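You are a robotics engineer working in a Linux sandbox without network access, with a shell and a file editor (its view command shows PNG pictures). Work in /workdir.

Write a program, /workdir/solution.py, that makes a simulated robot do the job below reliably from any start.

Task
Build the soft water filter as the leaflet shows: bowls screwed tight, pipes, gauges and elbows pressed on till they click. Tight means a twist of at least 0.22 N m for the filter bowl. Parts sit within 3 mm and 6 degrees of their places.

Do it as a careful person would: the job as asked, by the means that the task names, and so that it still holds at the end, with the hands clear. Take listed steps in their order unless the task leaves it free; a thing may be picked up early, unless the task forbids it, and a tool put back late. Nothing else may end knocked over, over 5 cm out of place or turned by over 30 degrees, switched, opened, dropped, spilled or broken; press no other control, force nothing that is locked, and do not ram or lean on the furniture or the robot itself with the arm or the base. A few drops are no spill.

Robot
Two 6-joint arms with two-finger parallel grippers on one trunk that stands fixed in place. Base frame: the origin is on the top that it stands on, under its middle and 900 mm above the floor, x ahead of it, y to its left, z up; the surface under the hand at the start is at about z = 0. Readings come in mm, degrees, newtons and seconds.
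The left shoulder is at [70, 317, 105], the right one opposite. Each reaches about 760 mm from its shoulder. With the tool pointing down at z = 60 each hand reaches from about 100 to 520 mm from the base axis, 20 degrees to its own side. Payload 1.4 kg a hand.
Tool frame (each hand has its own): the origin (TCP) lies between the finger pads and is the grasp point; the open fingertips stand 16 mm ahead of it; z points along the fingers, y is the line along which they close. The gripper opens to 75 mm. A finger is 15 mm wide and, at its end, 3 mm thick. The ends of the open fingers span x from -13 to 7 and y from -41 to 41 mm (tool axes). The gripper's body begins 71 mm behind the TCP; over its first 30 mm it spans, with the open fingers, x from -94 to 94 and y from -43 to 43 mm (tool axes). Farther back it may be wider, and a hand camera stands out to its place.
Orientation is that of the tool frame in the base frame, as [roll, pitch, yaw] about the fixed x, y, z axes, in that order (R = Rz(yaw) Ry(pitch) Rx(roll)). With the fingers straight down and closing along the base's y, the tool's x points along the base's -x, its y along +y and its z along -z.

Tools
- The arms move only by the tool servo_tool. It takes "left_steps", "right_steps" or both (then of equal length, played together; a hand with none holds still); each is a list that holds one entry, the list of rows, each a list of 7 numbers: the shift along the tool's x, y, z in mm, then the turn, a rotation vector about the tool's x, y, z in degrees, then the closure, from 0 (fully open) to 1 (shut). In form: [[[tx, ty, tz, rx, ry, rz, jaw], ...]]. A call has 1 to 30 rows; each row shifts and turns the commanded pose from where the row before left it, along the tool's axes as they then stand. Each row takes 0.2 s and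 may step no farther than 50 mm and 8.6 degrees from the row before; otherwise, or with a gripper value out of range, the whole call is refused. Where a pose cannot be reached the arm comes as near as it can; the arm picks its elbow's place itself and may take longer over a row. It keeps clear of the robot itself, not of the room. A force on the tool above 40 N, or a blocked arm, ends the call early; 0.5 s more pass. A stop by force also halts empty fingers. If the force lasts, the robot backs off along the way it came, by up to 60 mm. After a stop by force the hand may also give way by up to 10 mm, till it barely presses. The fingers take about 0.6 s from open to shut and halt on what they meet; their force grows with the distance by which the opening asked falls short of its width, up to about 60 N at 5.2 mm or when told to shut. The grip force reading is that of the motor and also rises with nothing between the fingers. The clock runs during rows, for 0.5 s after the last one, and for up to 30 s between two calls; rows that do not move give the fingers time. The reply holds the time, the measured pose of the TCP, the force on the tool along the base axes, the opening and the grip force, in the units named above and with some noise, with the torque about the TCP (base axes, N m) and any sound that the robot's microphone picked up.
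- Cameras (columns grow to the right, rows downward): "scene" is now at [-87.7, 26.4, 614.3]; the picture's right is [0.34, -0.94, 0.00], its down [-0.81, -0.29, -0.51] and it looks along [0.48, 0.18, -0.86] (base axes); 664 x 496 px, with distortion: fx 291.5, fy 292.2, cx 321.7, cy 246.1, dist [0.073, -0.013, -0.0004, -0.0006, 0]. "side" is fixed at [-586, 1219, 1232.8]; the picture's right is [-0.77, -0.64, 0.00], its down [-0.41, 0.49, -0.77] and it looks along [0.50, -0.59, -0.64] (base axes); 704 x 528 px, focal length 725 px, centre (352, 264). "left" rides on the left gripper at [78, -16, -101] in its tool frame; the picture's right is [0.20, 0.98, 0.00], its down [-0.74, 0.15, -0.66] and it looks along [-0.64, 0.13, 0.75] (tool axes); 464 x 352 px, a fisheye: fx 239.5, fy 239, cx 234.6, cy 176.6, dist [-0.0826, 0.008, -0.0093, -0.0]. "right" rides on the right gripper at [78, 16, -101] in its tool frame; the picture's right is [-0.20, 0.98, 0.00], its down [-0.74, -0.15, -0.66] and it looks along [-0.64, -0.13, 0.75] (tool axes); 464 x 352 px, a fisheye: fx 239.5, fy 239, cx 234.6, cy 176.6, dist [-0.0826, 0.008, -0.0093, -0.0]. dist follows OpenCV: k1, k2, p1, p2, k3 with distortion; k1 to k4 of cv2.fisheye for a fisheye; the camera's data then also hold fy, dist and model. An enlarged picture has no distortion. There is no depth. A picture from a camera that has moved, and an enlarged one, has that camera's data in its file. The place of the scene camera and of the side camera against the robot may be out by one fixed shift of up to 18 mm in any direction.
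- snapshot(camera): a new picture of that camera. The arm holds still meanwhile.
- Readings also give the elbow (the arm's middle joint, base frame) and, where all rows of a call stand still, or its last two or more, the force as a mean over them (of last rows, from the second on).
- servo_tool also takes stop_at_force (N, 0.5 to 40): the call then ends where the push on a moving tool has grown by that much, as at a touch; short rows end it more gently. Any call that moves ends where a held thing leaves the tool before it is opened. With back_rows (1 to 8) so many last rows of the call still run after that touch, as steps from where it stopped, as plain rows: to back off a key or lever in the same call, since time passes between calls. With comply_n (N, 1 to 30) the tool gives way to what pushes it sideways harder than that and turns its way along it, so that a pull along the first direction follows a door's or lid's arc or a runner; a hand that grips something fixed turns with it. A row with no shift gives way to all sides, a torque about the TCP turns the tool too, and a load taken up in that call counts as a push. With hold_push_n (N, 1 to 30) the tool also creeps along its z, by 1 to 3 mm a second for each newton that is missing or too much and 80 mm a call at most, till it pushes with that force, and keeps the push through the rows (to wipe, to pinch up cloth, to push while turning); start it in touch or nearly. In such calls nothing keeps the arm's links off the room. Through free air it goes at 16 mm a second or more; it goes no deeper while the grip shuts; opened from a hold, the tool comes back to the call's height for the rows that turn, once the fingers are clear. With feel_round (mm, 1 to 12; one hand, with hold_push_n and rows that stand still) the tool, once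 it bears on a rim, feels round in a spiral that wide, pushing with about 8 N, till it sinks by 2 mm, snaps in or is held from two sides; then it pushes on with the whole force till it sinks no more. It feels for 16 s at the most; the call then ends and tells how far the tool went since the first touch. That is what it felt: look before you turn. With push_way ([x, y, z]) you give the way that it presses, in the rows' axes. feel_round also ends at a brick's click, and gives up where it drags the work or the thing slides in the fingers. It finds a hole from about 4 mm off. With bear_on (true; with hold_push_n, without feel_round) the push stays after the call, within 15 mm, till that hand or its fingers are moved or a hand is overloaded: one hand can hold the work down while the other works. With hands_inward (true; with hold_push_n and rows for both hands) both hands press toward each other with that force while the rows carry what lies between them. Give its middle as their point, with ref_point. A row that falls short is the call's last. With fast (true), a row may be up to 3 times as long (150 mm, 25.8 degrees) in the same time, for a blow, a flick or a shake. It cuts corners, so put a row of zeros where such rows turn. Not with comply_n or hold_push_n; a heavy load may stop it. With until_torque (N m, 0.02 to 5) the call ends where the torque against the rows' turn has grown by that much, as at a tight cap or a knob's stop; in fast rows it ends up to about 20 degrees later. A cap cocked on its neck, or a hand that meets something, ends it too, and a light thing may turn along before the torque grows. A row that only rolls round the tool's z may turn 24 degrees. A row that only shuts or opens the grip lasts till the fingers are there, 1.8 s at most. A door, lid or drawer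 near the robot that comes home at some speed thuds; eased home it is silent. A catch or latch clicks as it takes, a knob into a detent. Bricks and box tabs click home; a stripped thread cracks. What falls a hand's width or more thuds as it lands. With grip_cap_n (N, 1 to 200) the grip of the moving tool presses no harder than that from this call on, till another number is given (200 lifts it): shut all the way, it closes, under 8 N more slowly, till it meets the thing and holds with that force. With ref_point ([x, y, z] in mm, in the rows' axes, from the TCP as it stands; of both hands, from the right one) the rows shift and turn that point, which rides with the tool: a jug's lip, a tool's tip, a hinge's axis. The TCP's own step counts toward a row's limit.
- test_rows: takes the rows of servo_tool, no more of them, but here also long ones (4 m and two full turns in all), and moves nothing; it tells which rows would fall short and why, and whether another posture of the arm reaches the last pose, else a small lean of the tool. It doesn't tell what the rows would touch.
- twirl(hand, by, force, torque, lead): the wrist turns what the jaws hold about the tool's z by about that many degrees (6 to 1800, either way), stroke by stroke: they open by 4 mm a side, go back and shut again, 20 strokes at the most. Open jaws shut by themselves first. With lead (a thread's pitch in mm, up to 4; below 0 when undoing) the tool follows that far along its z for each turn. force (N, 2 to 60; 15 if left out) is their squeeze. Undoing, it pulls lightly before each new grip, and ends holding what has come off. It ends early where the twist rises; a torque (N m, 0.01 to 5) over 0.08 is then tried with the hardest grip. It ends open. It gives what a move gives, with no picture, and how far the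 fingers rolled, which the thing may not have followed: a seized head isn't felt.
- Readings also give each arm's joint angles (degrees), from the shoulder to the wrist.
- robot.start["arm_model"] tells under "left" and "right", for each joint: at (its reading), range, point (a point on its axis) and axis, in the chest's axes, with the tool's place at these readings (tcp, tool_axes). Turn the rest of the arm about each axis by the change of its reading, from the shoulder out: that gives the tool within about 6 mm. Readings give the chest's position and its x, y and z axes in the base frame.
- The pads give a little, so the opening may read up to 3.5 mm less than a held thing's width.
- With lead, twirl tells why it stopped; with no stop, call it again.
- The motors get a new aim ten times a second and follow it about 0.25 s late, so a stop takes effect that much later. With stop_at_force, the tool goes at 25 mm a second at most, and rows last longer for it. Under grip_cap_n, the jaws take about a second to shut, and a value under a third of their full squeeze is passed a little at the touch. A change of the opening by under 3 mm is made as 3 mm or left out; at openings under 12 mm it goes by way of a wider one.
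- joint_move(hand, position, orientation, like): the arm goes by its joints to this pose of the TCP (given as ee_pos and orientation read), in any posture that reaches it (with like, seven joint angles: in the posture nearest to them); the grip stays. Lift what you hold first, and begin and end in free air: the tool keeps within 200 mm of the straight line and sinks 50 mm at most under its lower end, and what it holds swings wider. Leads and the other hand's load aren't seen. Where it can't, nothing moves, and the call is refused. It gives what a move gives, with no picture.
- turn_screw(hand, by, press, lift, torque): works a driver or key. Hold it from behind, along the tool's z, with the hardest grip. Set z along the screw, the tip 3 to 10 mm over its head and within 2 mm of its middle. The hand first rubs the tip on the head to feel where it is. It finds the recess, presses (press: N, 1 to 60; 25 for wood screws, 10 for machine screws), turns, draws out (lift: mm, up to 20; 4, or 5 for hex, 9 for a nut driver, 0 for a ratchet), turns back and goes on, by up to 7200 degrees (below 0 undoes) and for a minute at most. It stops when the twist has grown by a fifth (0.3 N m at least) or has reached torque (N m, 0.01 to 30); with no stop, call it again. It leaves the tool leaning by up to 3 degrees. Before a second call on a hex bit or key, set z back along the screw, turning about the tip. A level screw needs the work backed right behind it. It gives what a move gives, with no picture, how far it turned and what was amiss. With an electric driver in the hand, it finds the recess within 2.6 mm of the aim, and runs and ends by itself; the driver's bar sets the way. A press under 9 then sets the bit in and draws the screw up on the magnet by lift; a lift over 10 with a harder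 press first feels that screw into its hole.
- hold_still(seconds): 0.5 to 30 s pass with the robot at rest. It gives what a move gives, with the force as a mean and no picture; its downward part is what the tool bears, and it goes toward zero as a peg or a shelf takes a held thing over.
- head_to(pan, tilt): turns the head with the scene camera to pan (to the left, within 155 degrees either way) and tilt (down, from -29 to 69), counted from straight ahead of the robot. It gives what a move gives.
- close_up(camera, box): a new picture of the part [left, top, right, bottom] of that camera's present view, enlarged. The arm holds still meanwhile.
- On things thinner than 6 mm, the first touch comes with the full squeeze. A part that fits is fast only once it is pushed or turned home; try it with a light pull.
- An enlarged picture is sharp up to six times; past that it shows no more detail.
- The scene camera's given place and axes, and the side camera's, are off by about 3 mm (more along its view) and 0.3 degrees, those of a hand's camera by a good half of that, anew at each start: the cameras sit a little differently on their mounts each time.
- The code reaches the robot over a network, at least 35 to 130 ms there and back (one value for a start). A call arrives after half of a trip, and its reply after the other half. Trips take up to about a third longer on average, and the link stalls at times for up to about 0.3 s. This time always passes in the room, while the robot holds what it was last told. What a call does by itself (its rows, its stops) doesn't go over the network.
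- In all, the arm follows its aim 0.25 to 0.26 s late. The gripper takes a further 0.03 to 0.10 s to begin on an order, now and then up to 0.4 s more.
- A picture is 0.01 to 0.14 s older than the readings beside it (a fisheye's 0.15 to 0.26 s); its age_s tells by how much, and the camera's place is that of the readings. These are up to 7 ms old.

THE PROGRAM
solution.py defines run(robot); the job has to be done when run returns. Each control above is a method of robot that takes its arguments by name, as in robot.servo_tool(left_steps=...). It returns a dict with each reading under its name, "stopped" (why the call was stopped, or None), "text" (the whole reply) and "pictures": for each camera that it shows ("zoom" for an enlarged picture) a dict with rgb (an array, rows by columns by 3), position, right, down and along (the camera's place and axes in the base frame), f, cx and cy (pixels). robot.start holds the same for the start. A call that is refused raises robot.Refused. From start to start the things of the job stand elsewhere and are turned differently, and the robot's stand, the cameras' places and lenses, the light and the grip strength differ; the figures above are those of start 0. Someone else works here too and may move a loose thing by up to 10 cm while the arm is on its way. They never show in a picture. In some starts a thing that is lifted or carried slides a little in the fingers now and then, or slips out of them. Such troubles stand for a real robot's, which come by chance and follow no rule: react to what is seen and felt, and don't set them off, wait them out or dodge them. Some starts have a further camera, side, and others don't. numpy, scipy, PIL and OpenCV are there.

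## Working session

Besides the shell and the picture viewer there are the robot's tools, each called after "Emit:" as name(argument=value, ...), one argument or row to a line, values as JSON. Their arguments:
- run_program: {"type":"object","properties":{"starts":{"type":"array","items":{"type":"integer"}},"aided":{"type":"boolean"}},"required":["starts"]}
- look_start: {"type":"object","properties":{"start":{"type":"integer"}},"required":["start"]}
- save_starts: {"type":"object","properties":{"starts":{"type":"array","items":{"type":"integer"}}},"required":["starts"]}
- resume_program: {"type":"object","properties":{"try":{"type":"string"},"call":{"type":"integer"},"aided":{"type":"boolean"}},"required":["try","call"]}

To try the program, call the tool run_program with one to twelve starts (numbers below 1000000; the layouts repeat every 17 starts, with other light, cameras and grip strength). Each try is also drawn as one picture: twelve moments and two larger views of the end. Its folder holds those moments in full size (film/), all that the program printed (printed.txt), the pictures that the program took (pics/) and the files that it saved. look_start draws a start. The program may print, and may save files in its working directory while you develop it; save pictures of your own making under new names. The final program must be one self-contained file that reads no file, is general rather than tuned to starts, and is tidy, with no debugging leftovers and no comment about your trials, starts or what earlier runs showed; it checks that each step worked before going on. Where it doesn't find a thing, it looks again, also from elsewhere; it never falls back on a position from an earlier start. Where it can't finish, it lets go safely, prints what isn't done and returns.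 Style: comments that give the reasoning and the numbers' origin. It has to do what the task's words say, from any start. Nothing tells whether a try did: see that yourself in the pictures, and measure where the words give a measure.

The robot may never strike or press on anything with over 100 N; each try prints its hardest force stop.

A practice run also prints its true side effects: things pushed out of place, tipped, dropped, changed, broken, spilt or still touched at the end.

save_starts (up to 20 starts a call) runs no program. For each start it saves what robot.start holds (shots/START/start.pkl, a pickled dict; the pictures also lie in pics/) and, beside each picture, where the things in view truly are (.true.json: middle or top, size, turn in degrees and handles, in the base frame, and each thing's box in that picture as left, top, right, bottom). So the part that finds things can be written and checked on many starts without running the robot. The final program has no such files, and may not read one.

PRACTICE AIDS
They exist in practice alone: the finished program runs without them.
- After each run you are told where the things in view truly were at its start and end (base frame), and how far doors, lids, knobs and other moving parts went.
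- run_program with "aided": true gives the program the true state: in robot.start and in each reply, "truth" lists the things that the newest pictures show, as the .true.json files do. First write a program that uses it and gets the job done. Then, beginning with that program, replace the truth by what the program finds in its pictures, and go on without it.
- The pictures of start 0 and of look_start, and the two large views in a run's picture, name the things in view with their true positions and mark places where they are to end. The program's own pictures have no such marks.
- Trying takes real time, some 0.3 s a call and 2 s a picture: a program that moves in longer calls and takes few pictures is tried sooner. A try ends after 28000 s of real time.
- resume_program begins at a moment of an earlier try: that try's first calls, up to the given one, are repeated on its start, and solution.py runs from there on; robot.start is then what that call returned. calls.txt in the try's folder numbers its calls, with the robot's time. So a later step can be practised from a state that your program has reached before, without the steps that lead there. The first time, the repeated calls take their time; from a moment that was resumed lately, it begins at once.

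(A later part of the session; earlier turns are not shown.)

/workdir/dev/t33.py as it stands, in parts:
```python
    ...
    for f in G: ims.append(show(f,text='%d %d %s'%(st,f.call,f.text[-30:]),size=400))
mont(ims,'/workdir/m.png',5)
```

Emit:
run_program(
  starts=[88,89,90,91,92,93,94,95,96,97,98,99],
)

```text
start 88: the program ran to its end; ended at 1841 s after 1033 calls; force stops 0; side effects: none; picture: runs/038_start88/film.png
truly, at the start (base frame, mm): filter block middle [335.0, 180.0, 35.0], turned -90.0 degrees; sealing ring middle [340.0, -155.0, 19.0], turned -90.0 degrees; sediment cartridge middle [350.0, 480.0, 47.0], turned -90.0 degrees; sealing ring middle [340.0, -240.0, 19.0], turned -90.0 degrees; carbon cartridge middle [350.0, 565.0, 47.0], turned -90.0 degrees; sealing ring middle [440.0, -240.0, 19.0], turned -90.0 degrees; resin cartridge middle [350.0, 395.0, 47.0], turned -90.0 degrees; filter bowl middle [445.0, 395.0, 55.0], turned -90.0 degrees; filter bowl middle [445.0, 480.0, 55.0], turned -90.0 degrees; filter bowl middle [445.0, 565.0, 55.0], turned -90.0 degrees; inlet elbow middle [250.0, 558.0, 26.0], turned -90.0 degrees; outlet elbow middle [250.0, -238.0, 26.0], turned -90.0 degrees; pressure gauge middle [250.0, 480.0, 27.0], turned -90.0 degrees; link pipe middle [250.0, 402.0, 25.0], turned -90.0 degrees; pressure gauge middle [250.0, -160.0, 27.0], turned -90.0 degrees; link pipe middle [440.0, -150.0, 25.0], turned -90.0 degrees
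truly, at the end (base frame, mm): filter block middle [336.0, 181.0, 35.0], turned -90.0 degrees; sealing ring middle [368.0, 272.0, 42.0], turned -15.0 degrees; sediment cartridge middle [368.0, 271.0, 77.0], turned -120.0 degrees; sealing ring middle [368.0, 180.0, 42.0], turned -46.0 degrees; carbon cartridge middle [369.0, 181.0, 77.0], turned -120.0 degrees; sealing ring middle [367.0, 91.0, 42.0], turned -16.0 degrees; resin cartridge middle [368.0, 91.0, 77.0], turned -135.0 degrees; filter bowl middle [368.0, 91.0, 90.0], turned -132.0 degrees; filter bowl middle [368.0, 181.0, 90.0], turned -120.0 degrees; filter bowl middle [368.0, 271.0, 90.0], turned -165.0 degrees; inlet elbow middle [290.0, 328.0, 56.0], turned -90.0 degrees; outlet elbow middle [290.0, 33.0, 56.0], turned -90.0 degrees; pressure gauge middle [290.0, 83.0, 57.0], turned -90.0 degrees; link pipe middle [290.0, 225.0, 55.0], turned -90.0 degrees; pressure gauge middle [290.0, 279.0, 57.0], turned -92.0 degrees; link pipe middle [290.0, 137.0, 55.0], turned -90.0 degrees
The filter is built.

start 89: the program ran to its end; ended at 1922 s after 1085 calls; force stops 0; side effects: none; picture: runs/038_start89/film.png
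truly, at the start (base frame, mm): filter block middle [335.0, 180.0, 35.0], turned -90.0 degrees; sealing ring middle [340.0, -155.0, 19.0], turned -90.0 degrees; sediment cartridge middle [350.0, 480.0, 47.0], turned -90.0 degrees; sealing ring middle [340.0, -240.0, 19.0], turned -90.0 degrees; carbon cartridge middle [350.0, 565.0, 47.0], turned -90.0 degrees; sealing ring middle [440.0, -240.0, 19.0], turned -90.0 degrees; resin cartridge middle [350.0, 395.0, 47.0], turned -90.0 degrees; filter bowl middle [445.0, 395.0, 55.0], turned -90.0 degrees; filter bowl middle [445.0, 480.0, 55.0], turned -90.0 degrees; filter bowl middle [445.0, 565.0, 55.0], turned -90.0 degrees; inlet elbow middle [250.0, 558.0, 26.0], turned -90.0 degrees; outlet elbow middle [250.0, -238.0, 26.0], turned -90.0 degrees; pressure gauge middle [250.0, 480.0, 27.0], turned -90.0 degrees; link pipe middle [250.0, 402.0, 25.0], turned -90.0 degrees; pressure gauge middle [250.0, -160.0, 27.0], turned -90.0 degrees; link pipe middle [440.0, -150.0, 25.0], turned -90.0 degrees
truly, at the end (base frame, mm): filter block middle [336.0, 181.0, 35.0], turned -90.0 degrees; sealing ring middle [368.0, 271.0, 42.0], turned -14.0 degrees; sediment cartridge middle [367.0, 271.0, 77.0], turned -120.0 degrees; sealing ring middle [368.0, 180.0, 42.0], turned -48.0 degrees; carbon cartridge middle [367.0, 181.0, 77.0], turned -105.0 degrees; sealing ring middle [366.0, 90.0, 42.0], turned -16.0 degrees; resin cartridge middle [367.0, 91.0, 77.0], turned -135.0 degrees; filter bowl middle [367.0, 91.0, 90.0], turned -135.0 degrees; filter bowl middle [368.0, 181.0, 90.0], turned -120.0 degrees; filter bowl middle [368.0, 271.0, 90.0], turned -159.0 degrees; inlet elbow middle [290.0, 329.0, 56.0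], turned -90.0 degrees; outlet elbow middle [289.0, 34.0, 56.0], turned -90.0 degrees; pressure gauge middle [289.0, 83.0, 57.0], turned -90.0 degrees; link pipe middle [290.0, 225.0, 55.0], turned -90.0 degrees; pressure gauge middle [290.0, 279.0, 57.0], turned -92.0 degrees; link pipe middle [290.0, 137.0, 55.0], turned -90.0 degrees
The filter is built.

start 90: the program ran to its end; ended at 1850 s after 1031 calls; force stops 0; side effects: none; picture: runs/038_start90/film.png
truly, at the start (base frame, mm): filter block middle [319.0, 191.0, 35.0], turned -90.0 degrees; sealing ring middle [324.0, -144.0, 19.0], turned -90.0 degrees; sediment cartridge middle [334.0, 491.0, 47.0], turned -90.0 degrees; sealing ring middle [324.0, -229.0, 19.0], turned -90.0 degrees; carbon cartridge middle [334.0, 576.0, 47.0], turned -90.0 degrees; sealing ring middle [424.0, -229.0, 19.0], turned -90.0 degrees; resin cartridge middle [334.0, 406.0, 47.0], turned -90.0 degrees; filter bowl middle [429.0, 406.0, 55.0], turned -90.0 degrees; filter bowl middle [429.0, 491.0, 55.0], turned -90.0 degrees; filter bowl middle [429.0, 576.0, 55.0], turned -90.0 degrees; inlet elbow middle [234.0, 568.0, 26.0], turned -90.0 degrees; outlet elbow middle [234.0, -227.0, 26.0], turned -90.0 degrees; pressure gauge middle [234.0, 491.0, 27.0], turned -90.0 degrees; link pipe middle [234.0, 413.0, 25.0], turned -90.0 degrees; pressure gauge middle [234.0, -149.0, 27.0], turned -90.0 degrees; link pipe middle [424.0, -139.0, 25.0], turned -90.0 degrees
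truly, at the end (base frame, mm): filter block middle [320.0, 192.0, 35.0], turned -90.0 degrees; sealing ring middle [352.0, 283.0, 42.0], turned -36.0 degrees; sediment cartridge middle [352.0, 282.0, 77.0], turned -120.0 degrees; sealing ring middle [353.0, 192.0, 42.0], turned -59.0 degrees; carbon cartridge middle [352.0, 192.0, 77.0], turned -105.0 degrees; sealing ring middle [352.0, 102.0, 42.0], turned -16.0 degrees; resin cartridge middle [351.0, 102.0, 77.0], turned -150.0 degrees; filter bowl middle [352.0, 102.0, 90.0], turned -117.0 degrees; filter bowl middle [352.0, 192.0, 90.0], turned -120.0 degrees; filter bowl middle [352.0, 282.0, 90.0], turned -131.0 degrees; inlet elbow middle [274.0, 339.0, 56.0], turned -90.0 degrees; outlet elbow middle [274.0, 44.0, 56.0], turned -90.0 degrees; pressure gauge middle [274.0, 94.0, 57.0], turned -89.0 degrees; link pipe middle [274.0, 236.0, 55.0], turned -90.0 degrees; pressure gauge middle [274.0, 290.0, 57.0], turned -90.0 degrees; link pipe middle [274.0, 148.0, 55.0], turned -90.0 degrees
The filter is built.

start 91: the program ran to its end; ended at 1955 s after 1101 calls; force stops 0; side effects: none; picture: runs/038_start91/film.png
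truly, at the start (base frame, mm): filter block middle [335.0, 180.0, 35.0], turned -90.0 degrees; sealing ring middle [340.0, -155.0, 19.0], turned -90.0 degrees; sediment cartridge middle [350.0, 480.0, 47.0], turned -90.0 degrees; sealing ring middle [340.0, -240.0, 19.0], turned -90.0 degrees; carbon cartridge middle [350.0, 565.0, 47.0], turned -90.0 degrees; sealing ring middle [440.0, -240.0, 19.0], turned -90.0 degrees; resin cartridge middle [350.0, 395.0, 47.0], turned -90.0 degrees; filter bowl middle [445.0, 395.0, 55.0], turned -90.0 degrees; filter bowl middle [445.0, 480.0, 55.0], turned -90.0 degrees; filter bowl middle [445.0, 565.0, 55.0], turned -90.0 degrees; inlet elbow middle [250.0, 558.0, 26.0], turned -90.0 degrees; outlet elbow middle [250.0, -238.0, 26.0], turned -90.0 degrees; pressure gauge middle [250.0, 480.0, 27.0], turned -90.0 degrees; link pipe middle [250.0, 402.0, 25.0], turned -90.0 degrees; pressure gauge middle [250.0, -160.0, 27.0], turned -90.0 degrees; link pipe middle [440.0, -150.0, 25.0], turned -90.0 degrees
truly, at the end (base frame, mm): filter block middle [336.0, 181.0, 35.0], turned -90.0 degrees; sealing ring middle [368.0, 272.0, 42.0], turned -17.0 degrees; sediment cartridge middle [368.0, 270.0, 77.0], turned -120.0 degrees; sealing ring middle [368.0, 180.0, 42.0], turned -44.0 degrees; carbon cartridge middle [368.0, 181.0, 77.0], turned -105.0 degrees; sealing ring middle [367.0, 90.0, 42.0], turned -17.0 degrees; resin cartridge middle [367.0, 91.0, 77.0], turned -135.0 degrees; filter bowl middle [368.0, 91.0, 90.0], turned -117.0 degrees; filter bowl middle [368.0, 181.0, 90.0], turned -116.0 degrees; filter bowl middle [368.0, 271.0, 90.0], turned -131.0 degrees; inlet elbow middle [290.0, 328.0, 56.0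], turned -90.0 degrees; outlet elbow middle [290.0, 33.0, 56.0], turned -90.0 degrees; pressure gauge middle [290.0, 83.0, 57.0], turned -90.0 degrees; link pipe middle [290.0, 225.0, 55.0], turned -90.0 degrees; pressure gauge middle [290.0, 279.0, 57.0], turned -90.0 degrees; link pipe middle [290.0, 137.0, 55.0], turned -90.0 degrees
The filter is built.

start 92: the program ran to its end; ended at 1960 s after 1054 calls; force stops 0; side effects: none; picture: runs/038_start92/film.png
truly, at the start (base frame, mm): filter block middle [293.0, 188.0, 35.0], turned -91.0 degrees; sealing ring middle [291.0, -147.0, 19.0], turned -91.0 degrees; sediment cartridge middle [314.0, 487.0, 47.0], turned -91.0 degrees; sealing ring middle [289.0, -232.0, 19.0], turned -91.0 degrees; carbon cartridge middle [316.0, 572.0, 47.0], turned -91.0 degrees; sealing ring middle [389.0, -235.0, 19.0], turned -91.0 degrees; resin cartridge middle [313.0, 402.0, 47.0], turned -91.0 degrees; filter bowl middle [408.0, 400.0, 55.0], turned -91.0 degrees; filter bowl middle [409.0, 485.0, 55.0], turned -91.0 degrees; filter bowl middle [411.0, 570.0, 55.0], turned -91.0 degrees; inlet elbow middle [216.0, 567.0, 26.0], turned -91.0 degrees; outlet elbow middle [199.0, -228.0, 26.0], turned -91.0 degrees; pressure gauge middle [214.0, 489.0, 27.0], turned -91.0 degrees; link pipe middle [213.0, 411.0, 25.0], turned -91.0 degrees; pressure gauge middle [201.0, -151.0, 27.0], turned -91.0 degrees; link pipe middle [391.0, -145.0, 25.0], turned -91.0 degrees
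truly, at the end (base frame, mm): filter block middle [294.0, 188.0, 35.0], turned -91.0 degrees; sealing ring middle [327.0, 277.0, 42.0], turned -16.0 degrees; sediment cartridge middle [327.0, 277.0, 77.0], turned -136.0 degrees; sealing ring middle [326.0, 187.0, 42.0], turned -72.0 degrees; carbon cartridge middle [325.0, 187.0, 77.0], turned -107.0 degrees; sealing ring middle [323.0, 96.0, 42.0], turned -17.0 degrees; resin cartridge middle [323.0, 97.0, 77.0], turned -151.0 degrees; filter bowl middle [324.0, 97.0, 90.0], turned -116.0 degrees; filter bowl middle [326.0, 187.0, 90.0], turned -116.0 degrees; filter bowl middle [328.0, 277.0, 90.0], turned 172.0 degrees; inlet elbow middle [251.0, 336.0, 56.0], turned -91.0 degrees; outlet elbow middle [244.0, 41.0, 56.0], turned -91.0 degrees; pressure gauge middle [245.0, 91.0, 57.0], turned -91.0 degrees; link pipe middle [249.0, 233.0, 55.0], turned -91.0 degrees; pressure gauge middle [250.0, 287.0, 57.0], turned -92.0 degrees; link pipe middle [247.0, 145.0, 55.0], turned -91.0 degrees
sediment bowl: the bowl is not where it was
inlet gauge: the left arm was stopped: stopped in row 7 (left hand): the held thing left the tool; the commanded pose is now the measured one
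inlet gauge: the gauge lies otherwise than planned for
The filter is built.

start 93: the program ran to its end; ended at 1920 s after 1074 calls; force stops 0; side effects: none; picture: runs/038_start93/film.png
truly, at the start (base frame, mm): filter block middle [307.0, 188.0, 35.0], turned -90.0 degrees; sealing ring middle [312.0, -147.0, 19.0], turned -90.0 degrees; sediment cartridge middle [322.0, 488.0, 47.0], turned -90.0 degrees; sealing ring middle [312.0, -232.0, 19.0], turned -90.0 degrees; carbon cartridge middle [322.0, 573.0, 47.0], turned -90.0 degrees; sealing ring middle [412.0, -232.0, 19.0], turned -90.0 degrees; resin cartridge middle [322.0, 403.0, 47.0], turned -90.0 degrees; filter bowl middle [417.0, 403.0, 55.0], turned -90.0 degrees; filter bowl middle [417.0, 488.0, 55.0], turned -90.0 degrees; filter bowl middle [417.0, 573.0, 55.0], turned -90.0 degrees; inlet elbow middle [222.0, 565.0, 26.0], turned -90.0 degrees; outlet elbow middle [222.0, -230.0, 26.0], turned -90.0 degrees; pressure gauge middle [222.0, 488.0, 27.0], turned -90.0 degrees; link pipe middle [222.0, 410.0, 25.0], turned -90.0 degrees; pressure gauge middle [222.0, -152.0, 27.0], turned -90.0 degrees; link pipe middle [412.0, -142.0, 25.0], turned -90.0 degrees
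truly, at the end (base frame, mm): filter block middle [307.0, 189.0, 35.0], turned -90.0 degrees; sealing ring middle [339.0, 278.0, 42.0], turned -35.0 degrees; sediment cartridge middle [339.0, 279.0, 77.0], turned -135.0 degrees; sealing ring middle [340.0, 189.0, 42.0], turned -58.0 degrees; carbon cartridge middle [340.0, 189.0, 77.0], turned -120.0 degrees; sealing ring middle [340.0, 98.0, 42.0], turned -13.0 degrees; resin cartridge middle [340.0, 99.0, 77.0], turned -150.0 degrees; filter bowl middle [339.0, 99.0, 90.0], turned -116.0 degrees; filter bowl middle [339.0, 189.0, 90.0], turned -120.0 degrees; filter bowl middle [339.0, 279.0, 90.0], turned -158.0 degrees; inlet elbow middle [261.0, 336.0, 56.0], turned -90.0 degrees; outlet elbow middle [261.0, 41.0, 56.0], turned -90.0 degrees; pressure gauge middle [261.0, 91.0, 57.0], turned -90.0 degrees; link pipe middle [261.0, 233.0, 55.0], turned -90.0 degrees; pressure gauge middle [261.0, 287.0, 57.0], turned -91.0 degrees; link pipe middle [261.0, 145.0, 55.0], turned -90.0 degrees
The filter is built.

start 94: the program ran to its end; ended at 2000 s after 1070 calls; force stops 0; side effects: none; picture: runs/038_start94/film.png
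truly, at the start (base frame, mm): filter block middle [327.0, 187.0, 35.0], turned -89.0 degrees; sealing ring middle [334.0, -148.0, 19.0], turned -89.0 degrees; sediment cartridge middle [339.0, 487.0, 47.0], turned -89.0 degrees; sealing ring middle [335.0, -233.0, 19.0], turned -89.0 degrees; carbon cartridge middle [338.0, 572.0, 47.0], turned -89.0 degrees; sealing ring middle [435.0, -232.0, 19.0], turned -89.0 degrees; resin cartridge middle [340.0, 402.0, 47.0], turned -89.0 degrees; filter bowl middle [435.0, 403.0, 55.0], turned -89.0 degrees; filter bowl middle [434.0, 488.0, 55.0], turned -89.0 degrees; filter bowl middle [433.0, 573.0, 55.0], turned -89.0 degrees; inlet elbow middle [238.0, 564.0, 26.0], turned -89.0 degrees; outlet elbow middle [245.0, -231.0, 26.0], turned -89.0 degrees; pressure gauge middle [239.0, 486.0, 27.0], turned -89.0 degrees; link pipe middle [240.0, 408.0, 25.0], turned -89.0 degrees; pressure gauge middle [245.0, -154.0, 27.0], turned -89.0 degrees; link pipe middle [434.0, -142.0, 25.0], turned -89.0 degrees
truly, at the end (base frame, mm): filter block middle [327.0, 188.0, 35.0], turned -90.0 degrees; sealing ring middle [358.0, 279.0, 42.0], turned -17.0 degrees; sediment cartridge middle [358.0, 278.0, 77.0], turned -122.0 degrees; sealing ring middle [360.0, 188.0, 42.0], turned -59.0 degrees; carbon cartridge middle [360.0, 188.0, 77.0], turned -105.0 degrees; sealing ring middle [359.0, 97.0, 42.0], turned -14.0 degrees; resin cartridge middle [359.0, 99.0, 77.0], turned -135.0 degrees; filter bowl middle [360.0, 98.0, 90.0], turned -144.0 degrees; filter bowl middle [359.0, 188.0, 90.0], turned -112.0 degrees; filter bowl middle [359.0, 278.0, 90.0], turned -128.0 degrees; inlet elbow middle [280.0, 335.0, 56.0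], turned -89.0 degrees; outlet elbow middle [283.0, 40.0, 56.0], turned -89.0 degrees; pressure gauge middle [282.0, 90.0, 57.0], turned -90.0 degrees; link pipe middle [281.0, 232.0, 55.0], turned -90.0 degrees; pressure gauge middle [281.0, 286.0, 57.0], turned -91.0 degrees; link pipe middle [282.0, 144.0, 55.0], turned -89.0 degrees
truly, parts that move: starch trigger turns from 0 (shut) to 20 (open) degrees: -0 at the start, -0 to -0 on the way, -0 at the end
resin bowl: the left arm was stopped: stopped in row 10 (left hand): the held thing left the tool; the commanded pose is now the measured one
The filter is built.

start 95: the program ran to its end; ended at 1907 s after 1089 calls; force stops 0; side effects: none; picture: runs/038_start95/film.png
truly, at the start (base frame, mm): filter block middle [308.0, 189.0, 35.0], turned -91.0 degrees; sealing ring middle [305.0, -146.0, 19.0], turned -91.0 degrees; sediment cartridge middle [330.0, 488.0, 47.0], turned -91.0 degrees; sealing ring middle [303.0, -231.0, 19.0], turned -91.0 degrees; carbon cartridge middle [333.0, 573.0, 47.0], turned -91.0 degrees; sealing ring middle [403.0, -234.0, 19.0], turned -91.0 degrees; resin cartridge middle [328.0, 403.0, 47.0], turned -91.0 degrees; filter bowl middle [423.0, 401.0, 55.0], turned -91.0 degrees; filter bowl middle [425.0, 486.0, 55.0], turned -91.0 degrees; filter bowl middle [427.0, 571.0, 55.0], turned -91.0 degrees; inlet elbow middle [232.0, 568.0, 26.0], turned -91.0 degrees; outlet elbow middle [213.0, -227.0, 26.0], turned -91.0 degrees; pressure gauge middle [231.0, 491.0, 27.0], turned -91.0 degrees; link pipe middle [229.0, 413.0, 25.0], turned -91.0 degrees; pressure gauge middle [215.0, -149.0, 27.0], turned -91.0 degrees; link pipe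 middle [405.0, -144.0, 25.0], turned -91.0 degrees
truly, at the end (base frame, mm): filter block middle [309.0, 190.0, 35.0], turned -91.0 degrees; sealing ring middle [343.0, 280.0, 42.0], turned -16.0 degrees; sediment cartridge middle [344.0, 280.0, 77.0], turned -121.0 degrees; sealing ring middle [340.0, 189.0, 42.0], turned -77.0 degrees; carbon cartridge middle [342.0, 189.0, 77.0], turned -106.0 degrees; sealing ring middle [338.0, 98.0, 42.0], turned -18.0 degrees; resin cartridge middle [339.0, 99.0, 77.0], turned -151.0 degrees; filter bowl middle [339.0, 99.0, 90.0], turned -133.0 degrees; filter bowl middle [341.0, 189.0, 90.0], turned -121.0 degrees; filter bowl middle [343.0, 279.0, 90.0], turned -151.0 degrees; inlet elbow middle [267.0, 339.0, 56.0], turned -91.0 degrees; outlet elbow middle [260.0, 44.0, 56.0], turned -91.0 degrees; pressure gauge middle [261.0, 93.0, 57.0], turned -90.0 degrees; link pipe middle [264.0, 235.0, 55.0], turned -91.0 degrees; pressure gauge middle [266.0, 289.0, 57.0], turned -91.0 degrees; link pipe middle [262.0, 147.0, 55.0], turned -91.0 degrees
The filter is built.

start 96: the program ran to its end; ended at 1945 s after 1042 calls; force stops 0; side effects: none; picture: runs/038_start96/film.png
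truly, at the start (base frame, mm): filter block middle [335.0, 180.0, 35.0], turned -90.0 degrees; sealing ring middle [340.0, -155.0, 19.0], turned -90.0 degrees; sediment cartridge middle [350.0, 480.0, 47.0], turned -90.0 degrees; sealing ring middle [340.0, -240.0, 19.0], turned -90.0 degrees; carbon cartridge middle [350.0, 565.0, 47.0], turned -90.0 degrees; sealing ring middle [440.0, -240.0, 19.0], turned -90.0 degrees; resin cartridge middle [350.0, 395.0, 47.0], turned -90.0 degrees; filter bowl middle [445.0, 395.0, 55.0], turned -90.0 degrees; filter bowl middle [445.0, 480.0, 55.0], turned -90.0 degrees; filter bowl middle [445.0, 565.0, 55.0], turned -90.0 degrees; inlet elbow middle [250.0, 558.0, 26.0], turned -90.0 degrees; outlet elbow middle [250.0, -238.0, 26.0], turned -90.0 degrees; pressure gauge middle [250.0, 480.0, 27.0], turned -90.0 degrees; link pipe middle [250.0, 402.0, 25.0], turned -90.0 degrees; pressure gauge middle [250.0, -160.0, 27.0], turned -90.0 degrees; link pipe middle [440.0, -150.0, 25.0], turned -90.0 degrees
truly, at the end (base frame, mm): filter block middle [335.0, 181.0, 35.0], turned -90.0 degrees; sealing ring middle [366.0, 271.0, 42.0], turned -15.0 degrees; sediment cartridge middle [367.0, 271.0, 77.0], turned -135.0 degrees; sealing ring middle [368.0, 180.0, 42.0], turned -44.0 degrees; carbon cartridge middle [366.0, 180.0, 77.0], turned -105.0 degrees; sealing ring middle [366.0, 90.0, 42.0], turned -17.0 degrees; resin cartridge middle [366.0, 91.0, 77.0], turned -142.0 degrees; filter bowl middle [367.0, 181.0, 90.0], turned -115.0 degrees; filter bowl middle [367.0, 91.0, 90.0], turned -115.0 degrees; filter bowl middle [367.0, 271.0, 90.0], turned -131.0 degrees; inlet elbow middle [289.0, 328.0, 56.0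], turned -90.0 degrees; outlet elbow middle [289.0, 33.0, 56.0], turned -90.0 degrees; pressure gauge middle [289.0, 83.0, 57.0], turned -90.0 degrees; link pipe middle [289.0, 225.0, 55.0], turned -90.0 degrees; pressure gauge middle [289.0, 279.0, 57.0], turned -90.0 degrees; link pipe middle [289.0, 137.0, 55.0], turned -90.0 degrees
resin bowl: the left arm was stopped: stopped in row 7 (left hand): the held thing left the tool; the commanded pose is now the measured one
The filter is built.

start 97: the program ran to its end; ended at 2389 s after 1318 calls; force stops 1, the hardest at 41 N; side effects: none; picture: runs/038_start97/film.png
truly, at the start (base frame, mm): filter block middle [318.0, 188.0, 35.0], turned -91.0 degrees; sealing ring middle [314.0, -147.0, 19.0], turned -91.0 degrees; sediment cartridge middle [340.0, 488.0, 47.0], turned -91.0 degrees; sealing ring middle [312.0, -232.0, 19.0], turned -91.0 degrees; carbon cartridge middle [342.0, 573.0, 47.0], turned -91.0 degrees; sealing ring middle [412.0, -234.0, 19.0], turned -91.0 degrees; resin cartridge middle [338.0, 403.0, 47.0], turned -91.0 degrees; filter bowl middle [433.0, 400.0, 55.0], turned -91.0 degrees; filter bowl middle [435.0, 485.0, 55.0], turned -91.0 degrees; filter bowl middle [437.0, 570.0, 55.0], turned -91.0 degrees; inlet elbow middle [242.0, 567.0, 26.0], turned -91.0 degrees; outlet elbow middle [222.0, -227.0, 26.0], turned -91.0 degrees; pressure gauge middle [240.0, 490.0, 27.0], turned -91.0 degrees; link pipe middle [238.0, 412.0, 25.0], turned -91.0 degrees; pressure gauge middle [224.0, -150.0, 27.0], turned -91.0 degrees; link pipe middle [415.0, -144.0, 25.0], turned -91.0 degrees
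truly, at the end (base frame, mm): filter block middle [318.0, 189.0, 35.0], turned -92.0 degrees; sealing ring middle [352.0, 277.0, 42.0], turned -21.0 degrees; sediment cartridge middle [353.0, 278.0, 77.0], turned -109.0 degrees; sealing ring middle [350.0, 188.0, 42.0], turned -33.0 degrees; carbon cartridge middle [349.0, 188.0, 77.0], turned -106.0 degrees; sealing ring middle [347.0, 98.0, 42.0], turned -18.0 degrees; resin cartridge middle [347.0, 98.0, 77.0], turned -137.0 degrees; filter bowl middle [348.0, 98.0, 90.0], turned -39.0 degrees; filter bowl middle [350.0, 188.0, 90.0], turned 140.0 degrees; filter bowl middle [353.0, 278.0, 90.0], turned -137.0 degrees; inlet elbow middle [276.0, 338.0, 56.0], turned -91.0 degrees; outlet elbow middle [268.0, 43.0, 56.0], turned -91.0 degrees; pressure gauge middle [270.0, 92.0, 57.0], turned -91.0 degrees; link pipe middle [273.0, 234.0, 55.0], turned -92.0 degrees; pressure gauge middle [275.0, 288.0, 57.0], turned -92.0 degrees; link pipe middle [271.0, 146.0, 55.0], turned -91.0 degrees
sediment cartridge: the left hand does not get to its place
sediment cartridge: the left hand does not get to its place
sediment cartridge: the left hand does not get to its place
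sediment cartridge: the left hand does not get to its place
sediment cartridge: the left arm was stopped: stopped in row 5 (left hand): the force on the tool passed its limit at 41 N (the readings are from after the stop); the commanded pose is now the measured one
sediment cartridge: the left hand does not get to its place
sediment cartridge: the sediment cartridge lies otherwise than planned for
sediment cartridge: the sediment cartridge is not where it was
sediment cartridge: the left hand does not get to its place
resin bowl: the bowl is not where it was
carbon bowl: the bowl is not where it was
carbon bowl: the left hand does not get to its place
carbon bowl: the left hand does not get to its place
carbon bowl: the bowl lies otherwise than planned for
carbon bowl: the left hand does not get to its place
carbon bowl: the left hand does not get to its place
The filter is built.

start 98: the program ran to its end; ended at 1989 s after 1063 calls; force stops 0; side effects: none; picture: runs/038_start98/film.png
truly, at the start (base frame, mm): filter block middle [287.0, 182.0, 35.0], turned -89.0 degrees; sealing ring middle [297.0, -153.0, 19.0], turned -89.0 degrees; sediment cartridge middle [298.0, 482.0, 47.0], turned -89.0 degrees; sealing ring middle [298.0, -238.0, 19.0], turned -89.0 degrees; carbon cartridge middle [296.0, 567.0, 47.0], turned -89.0 degrees; sealing ring middle [398.0, -236.0, 19.0], turned -89.0 degrees; resin cartridge middle [299.0, 397.0, 47.0], turned -89.0 degrees; filter bowl middle [394.0, 399.0, 55.0], turned -89.0 degrees; filter bowl middle [393.0, 484.0, 55.0], turned -89.0 degrees; filter bowl middle [391.0, 569.0, 55.0], turned -89.0 degrees; inlet elbow middle [196.0, 558.0, 26.0], turned -89.0 degrees; outlet elbow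 middle [208.0, -237.0, 26.0], turned -89.0 degrees; pressure gauge middle [198.0, 481.0, 27.0], turned -89.0 degrees; link pipe middle [199.0, 403.0, 25.0], turned -89.0 degrees; pressure gauge middle [207.0, -159.0, 27.0], turned -89.0 degrees; link pipe middle [397.0, -146.0, 25.0], turned -89.0 degrees
truly, at the end (base frame, mm): filter block middle [286.0, 182.0, 35.0], turned -89.0 degrees; sealing ring middle [317.0, 272.0, 42.0], turned -18.0 degrees; sediment cartridge middle [317.0, 273.0, 77.0], turned -134.0 degrees; sealing ring middle [319.0, 182.0, 42.0], turned -15.0 degrees; carbon cartridge middle [319.0, 183.0, 77.0], turned -119.0 degrees; sealing ring middle [319.0, 93.0, 42.0], turned -18.0 degrees; resin cartridge middle [319.0, 93.0, 77.0], turned -164.0 degrees; filter bowl middle [320.0, 93.0, 90.0], turned -129.0 degrees; filter bowl middle [318.0, 183.0, 90.0], turned -111.0 degrees; filter bowl middle [317.0, 273.0, 90.0], turned -145.0 degrees; inlet elbow middle [238.0, 329.0, 56.0], turned -89.0 degrees; outlet elbow middle [242.0, 34.0, 56.0], turned -89.0 degrees; pressure gauge middle [242.0, 84.0, 57.0], turned -88.0 degrees; link pipe middle [240.0, 226.0, 55.0], turned -89.0 degrees; pressure gauge middle [239.0, 280.0, 57.0], turned -91.0 degrees; link pipe middle [241.0, 138.0, 55.0], turned -89.0 degrees
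inlet elbow: the left arm was stopped: out of reach
The filter is built.

start 99: the program ran to its end; ended at 1856 s after 1004 calls; force stops 0; side effects: none; picture: runs/038_start99/film.png
truly, at the start (base frame, mm): filter block middle [335.0, 180.0, 35.0], turned -90.0 degrees; sealing ring middle [340.0, -155.0, 19.0], turned -90.0 degrees; sediment cartridge middle [350.0, 480.0, 47.0], turned -90.0 degrees; sealing ring middle [340.0, -240.0, 19.0], turned -90.0 degrees; carbon cartridge middle [350.0, 565.0, 47.0], turned -90.0 degrees; sealing ring middle [440.0, -240.0, 19.0], turned -90.0 degrees; resin cartridge middle [350.0, 395.0, 47.0], turned -90.0 degrees; filter bowl middle [445.0, 395.0, 55.0], turned -90.0 degrees; filter bowl middle [445.0, 480.0, 55.0], turned -90.0 degrees; filter bowl middle [445.0, 565.0, 55.0], turned -90.0 degrees; inlet elbow middle [250.0, 558.0, 26.0], turned -90.0 degrees; outlet elbow middle [250.0, -238.0, 26.0], turned -90.0 degrees; pressure gauge middle [250.0, 480.0, 27.0], turned -90.0 degrees; link pipe middle [250.0, 402.0, 25.0], turned -90.0 degrees; pressure gauge middle [250.0, -160.0, 27.0], turned -90.0 degrees; link pipe middle [440.0, -150.0, 25.0], turned -90.0 degrees
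truly, at the end (base frame, mm): filter block middle [335.0, 180.0, 35.0], turned -90.0 degrees; sealing ring middle [367.0, 271.0, 42.0], turned -30.0 degrees; sediment cartridge middle [368.0, 270.0, 77.0], turned -120.0 degrees; sealing ring middle [368.0, 180.0, 42.0], turned -45.0 degrees; carbon cartridge middle [367.0, 180.0, 77.0], turned -105.0 degrees; sealing ring middle [367.0, 90.0, 42.0], turned -17.0 degrees; resin cartridge middle [367.0, 90.0, 77.0], turned -135.0 degrees; filter bowl middle [367.0, 180.0, 90.0], turned -115.0 degrees; filter bowl middle [367.0, 90.0, 90.0], turned -120.0 degrees; filter bowl middle [367.0, 270.0, 90.0], turned -131.0 degrees; inlet elbow middle [289.0, 328.0, 56.0], turned -89.0 degrees; outlet elbow middle [289.0, 33.0, 56.0], turned -90.0 degrees; pressure gauge middle [289.0, 82.0, 57.0], turned -90.0 degrees; link pipe middle [289.0, 224.0, 55.0], turned -90.0 degrees; pressure gauge middle [289.0, 278.0, 57.0], turned -91.0 degrees; link pipe middle [289.0, 136.0, 55.0], turned -90.0 degrees
The filter is built.
```

```bash
cd /workdir; cp solution.py dev/solution_038.py; ls runs/038_start97 | head; sed -n 195,300p runs/038_start97/calls.txt | cut -c1-200
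```

```text
calls.txt
film
film.png
pics
printed.txt
solution.py
195 412.0 s servo_tool
196 413.2 s servo_tool
197 413.3 s close_up
198 413.6 s snapshot
199 415.4 s servo_tool
200 417.2 s servo_tool
201 418.6 s servo_tool
202 420.4 s servo_tool
203 420.5 s snapshot
204 420.7 s close_up
205 422.0 s servo_tool
206 430.3 s servo_tool
207 431.7 s servo_tool
208 431.9 s close_up
209 433.3 s servo_tool
210 434.5 s servo_tool
211 434.6 s close_up
212 436.4 s servo_tool
213 438.2 s servo_tool
214 440.1 s servo_tool
215 441.6 s servo_tool
216 443.2 s servo_tool
217 444.8 s servo_tool
218 446.4 s servo_tool
219 448.0 s servo_tool
220 449.6 s servo_tool
221 451.2 s servo_tool
222 455.7 s servo_tool
223 457.1 s servo_tool
224 457.2 s close_up
225 458.7 s servo_tool
226 459.9 s servo_tool
227 461.1 s servo_tool
228 462.3 s servo_tool
229 463.5 s servo_tool
230 464.7 s servo_tool
231 465.9 s servo_tool
232 467.1 s servo_tool
233 468.7 s servo_tool
234 470.3 s servo_tool
235 474.9 s servo_tool
236 476.5 s servo_tool
237 476.6 s close_up
238 478.1 s servo_tool
239 479.5 s servo_tool
240 480.9 s servo_tool
241 482.3 s servo_tool
242 483.6 s servo_tool
243 485.1 s servo_tool
244 486.4 s servo_tool
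245 487.8 s servo_tool
246 489.4 s servo_tool
247 491.0 s servo_tool
248 495.2 s servo_tool
249 496.6 s servo_tool
250 496.7 s close_up
251 498.6 s servo_tool
252 500.4 s servo_tool
253 502.2 s servo_tool
254 504.0 s servo_tool
255 505.8 s servo_tool
256 507.6 s servo_tool
257 509.4 s servo_tool
258 511.1 s servo_tool
259 512.8 s servo_tool
260 514.5 s servo_tool
261 518.8 s servo_tool
262 520.4 s servo_tool
263 520.5 s close_up
264 522.4 s servo_tool
265 524.1 s servo_tool
266 525.9 s servo_tool
267 527.7 s servo_tool
268 529.5 s servo_tool
269 531.3 s servo_tool
270 533.1 s servo_tool
271 534.5 s servo_tool
272 536.1 s servo_tool
273 537.8 s servo_tool
274 542.1 s servo_tool
275 543.7 s servo_tool
276 543.8 s close_up
277 545.2 s servo_tool
278 546.6 s servo_tool
279 547.8 s servo_tool
280 549.0 s servo_tool
281 550.2 s servo_tool
282 550.3 s close_up
283 552.2 s servo_tool
284 553.8 s servo_tool
285 555.4 s servo_tool
286 557.0 s servo_tool
287 558.4 s servo_tool
288 559.8 s servo_tool
289 561.2 s servo_tool
290 562.6 s servo_tool
291 564.0 s servo_tool
292 565.8 s servo_tool
293 571.4 s servo_tool
294 573.0 s servo_tool
295 573.1 s close_up
296 574.9 s servo_tool
297 576.9 s servo_tool
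298 582.5 s servo_tool
299 584.1 s servo_tool
300 584.1 s close_up
```

View /workdir/runs/038_start97/film.png

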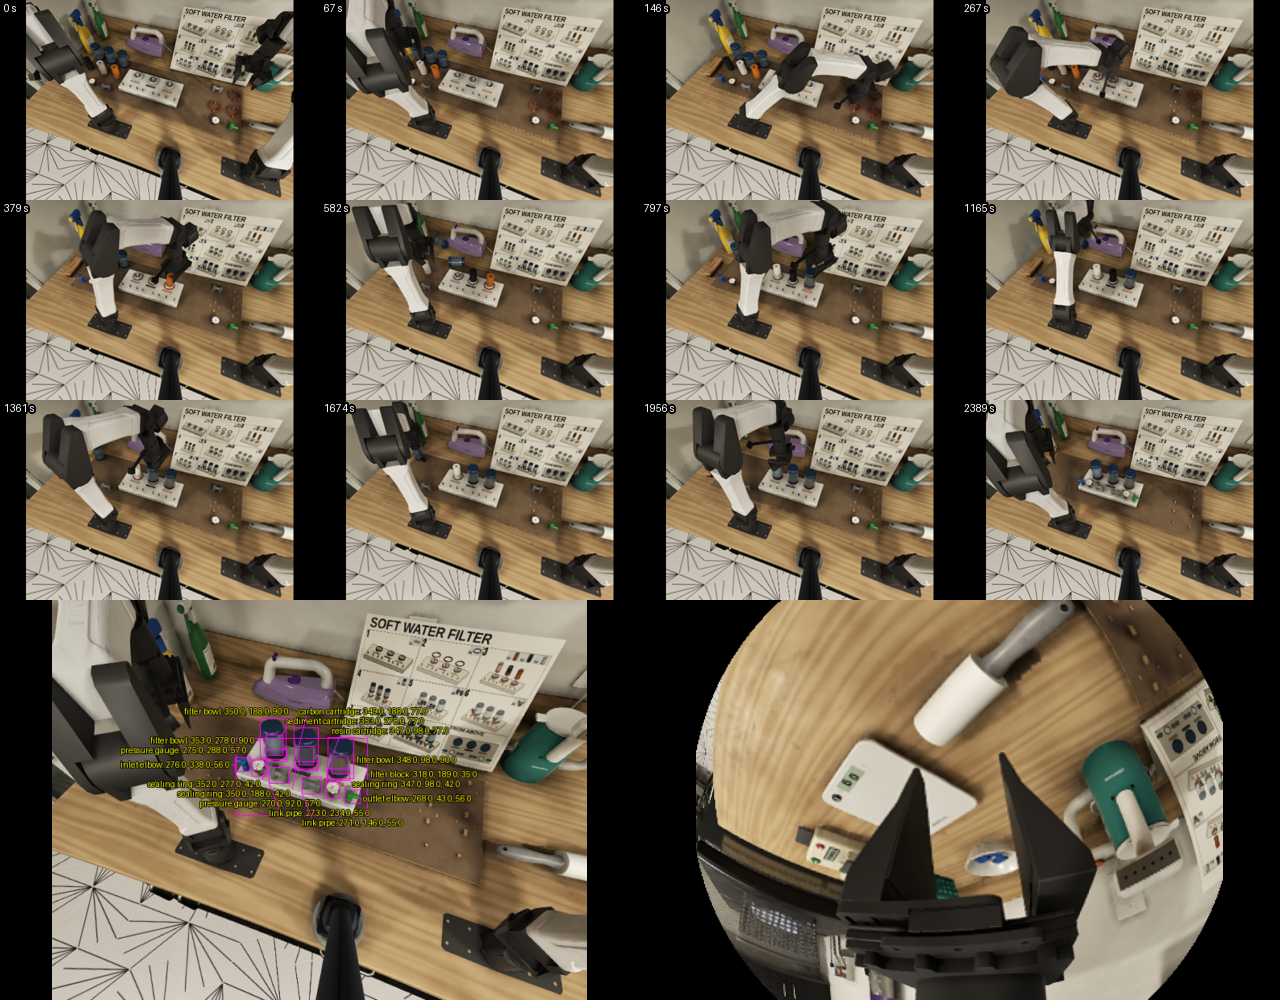

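```bash
cd /workdir/runs/038_start97; ls pics | grep png | awk -F_ '$1>=170 && $1<=360' | tr '\n' ' '; cat > /tmp/mp.py <<'E'
import sys,glob,cv2,numpy as np
d=sys.argv[1]; ims=[]
for c in sys.argv[2:]:
    for f in sorted(glob.glob(f'{d}/pics/{int(c):03d}_*.png')):
        im=cv2.imread(f); s=380/max(im.shape[:2]); im=cv2.resize(im,None,fx=s,fy=s); o=np.zeros((380,380,3),np.uint8); o[:im.shape[0],:im.shape[1]]=im
        cv2.putText(o,str(c),(3,14),0,.5,(255,255,0),1); ims.append(o)
while len(ims)%4: ims.append(np.zeros((380,380,3),np.uint8))
cv2.imwrite('/workdir/m.png',np.vstack([np.hstack(ims[i:i+4]) for i in range(0,len(ims),4)]))
E
python3 /tmp/mp.py . 208 211 224 237 250 263 276 282 295 300
```

```text
170_zoom.png 177_left.png 178_zoom.png 180_zoom.png 188_zoom.png 191_zoom.png 192_left.png 198_zoom.png 199_left.png 205_left.png 206_zoom.png 210_zoom.png 212_zoom.png 217_zoom.png 220_zoom.png 221_left.png 225_zoom.png 226_left.png 231_left.png 232_zoom.png 237_zoom.png 240_zoom.png 254_zoom.png 268_zoom.png 282_zoom.png 295_zoom.png 309_zoom.png 316_zoom.png 329_zoom.png 335_zoom.png 339_left.png 340_zoom.png 343_zoom.png 357_zoom.png 360_zoom.png 
```

View /workdir/m.png

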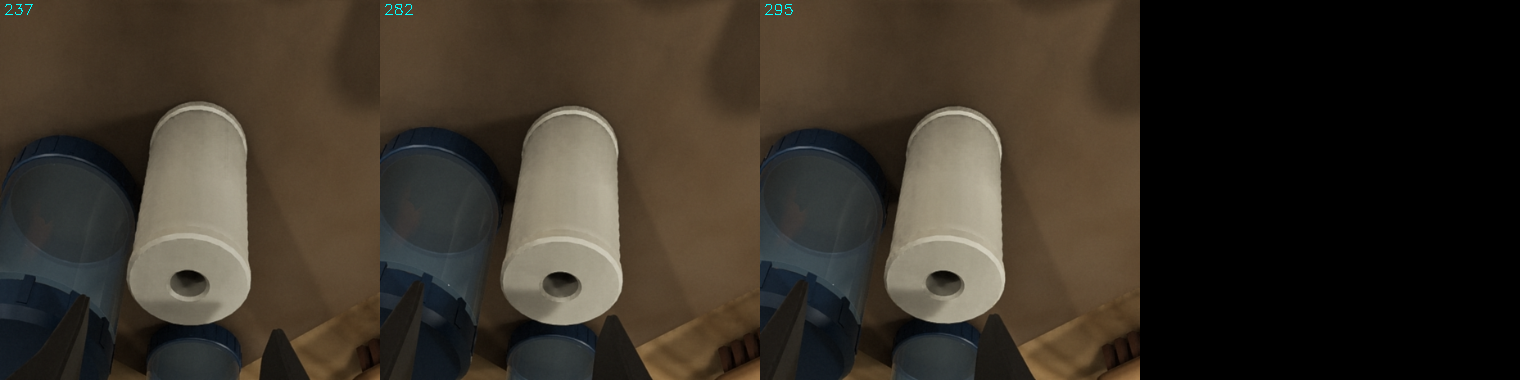

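```bash
cd /workdir/runs/038_start97; ls pics | grep png | awk -F_ '$1>=100 && $1<=170' | tr '\n' ' '; python3 /tmp/mp.py . 177 178 180 188 205 206 210 212 237 240 254 268 309 316 329 335 339 340 343 357
```

```text
101_left.png 102_zoom.png 108_zoom.png 111_zoom.png 114_zoom.png 118_zoom.png 119_left.png 125_zoom.png 126_left.png 135_left.png 136_zoom.png 142_zoom.png 144_zoom.png 148_zoom.png 152_zoom.png 153_right.png 159_zoom.png 160_right.png 169_right.png 170_zoom.png 
```

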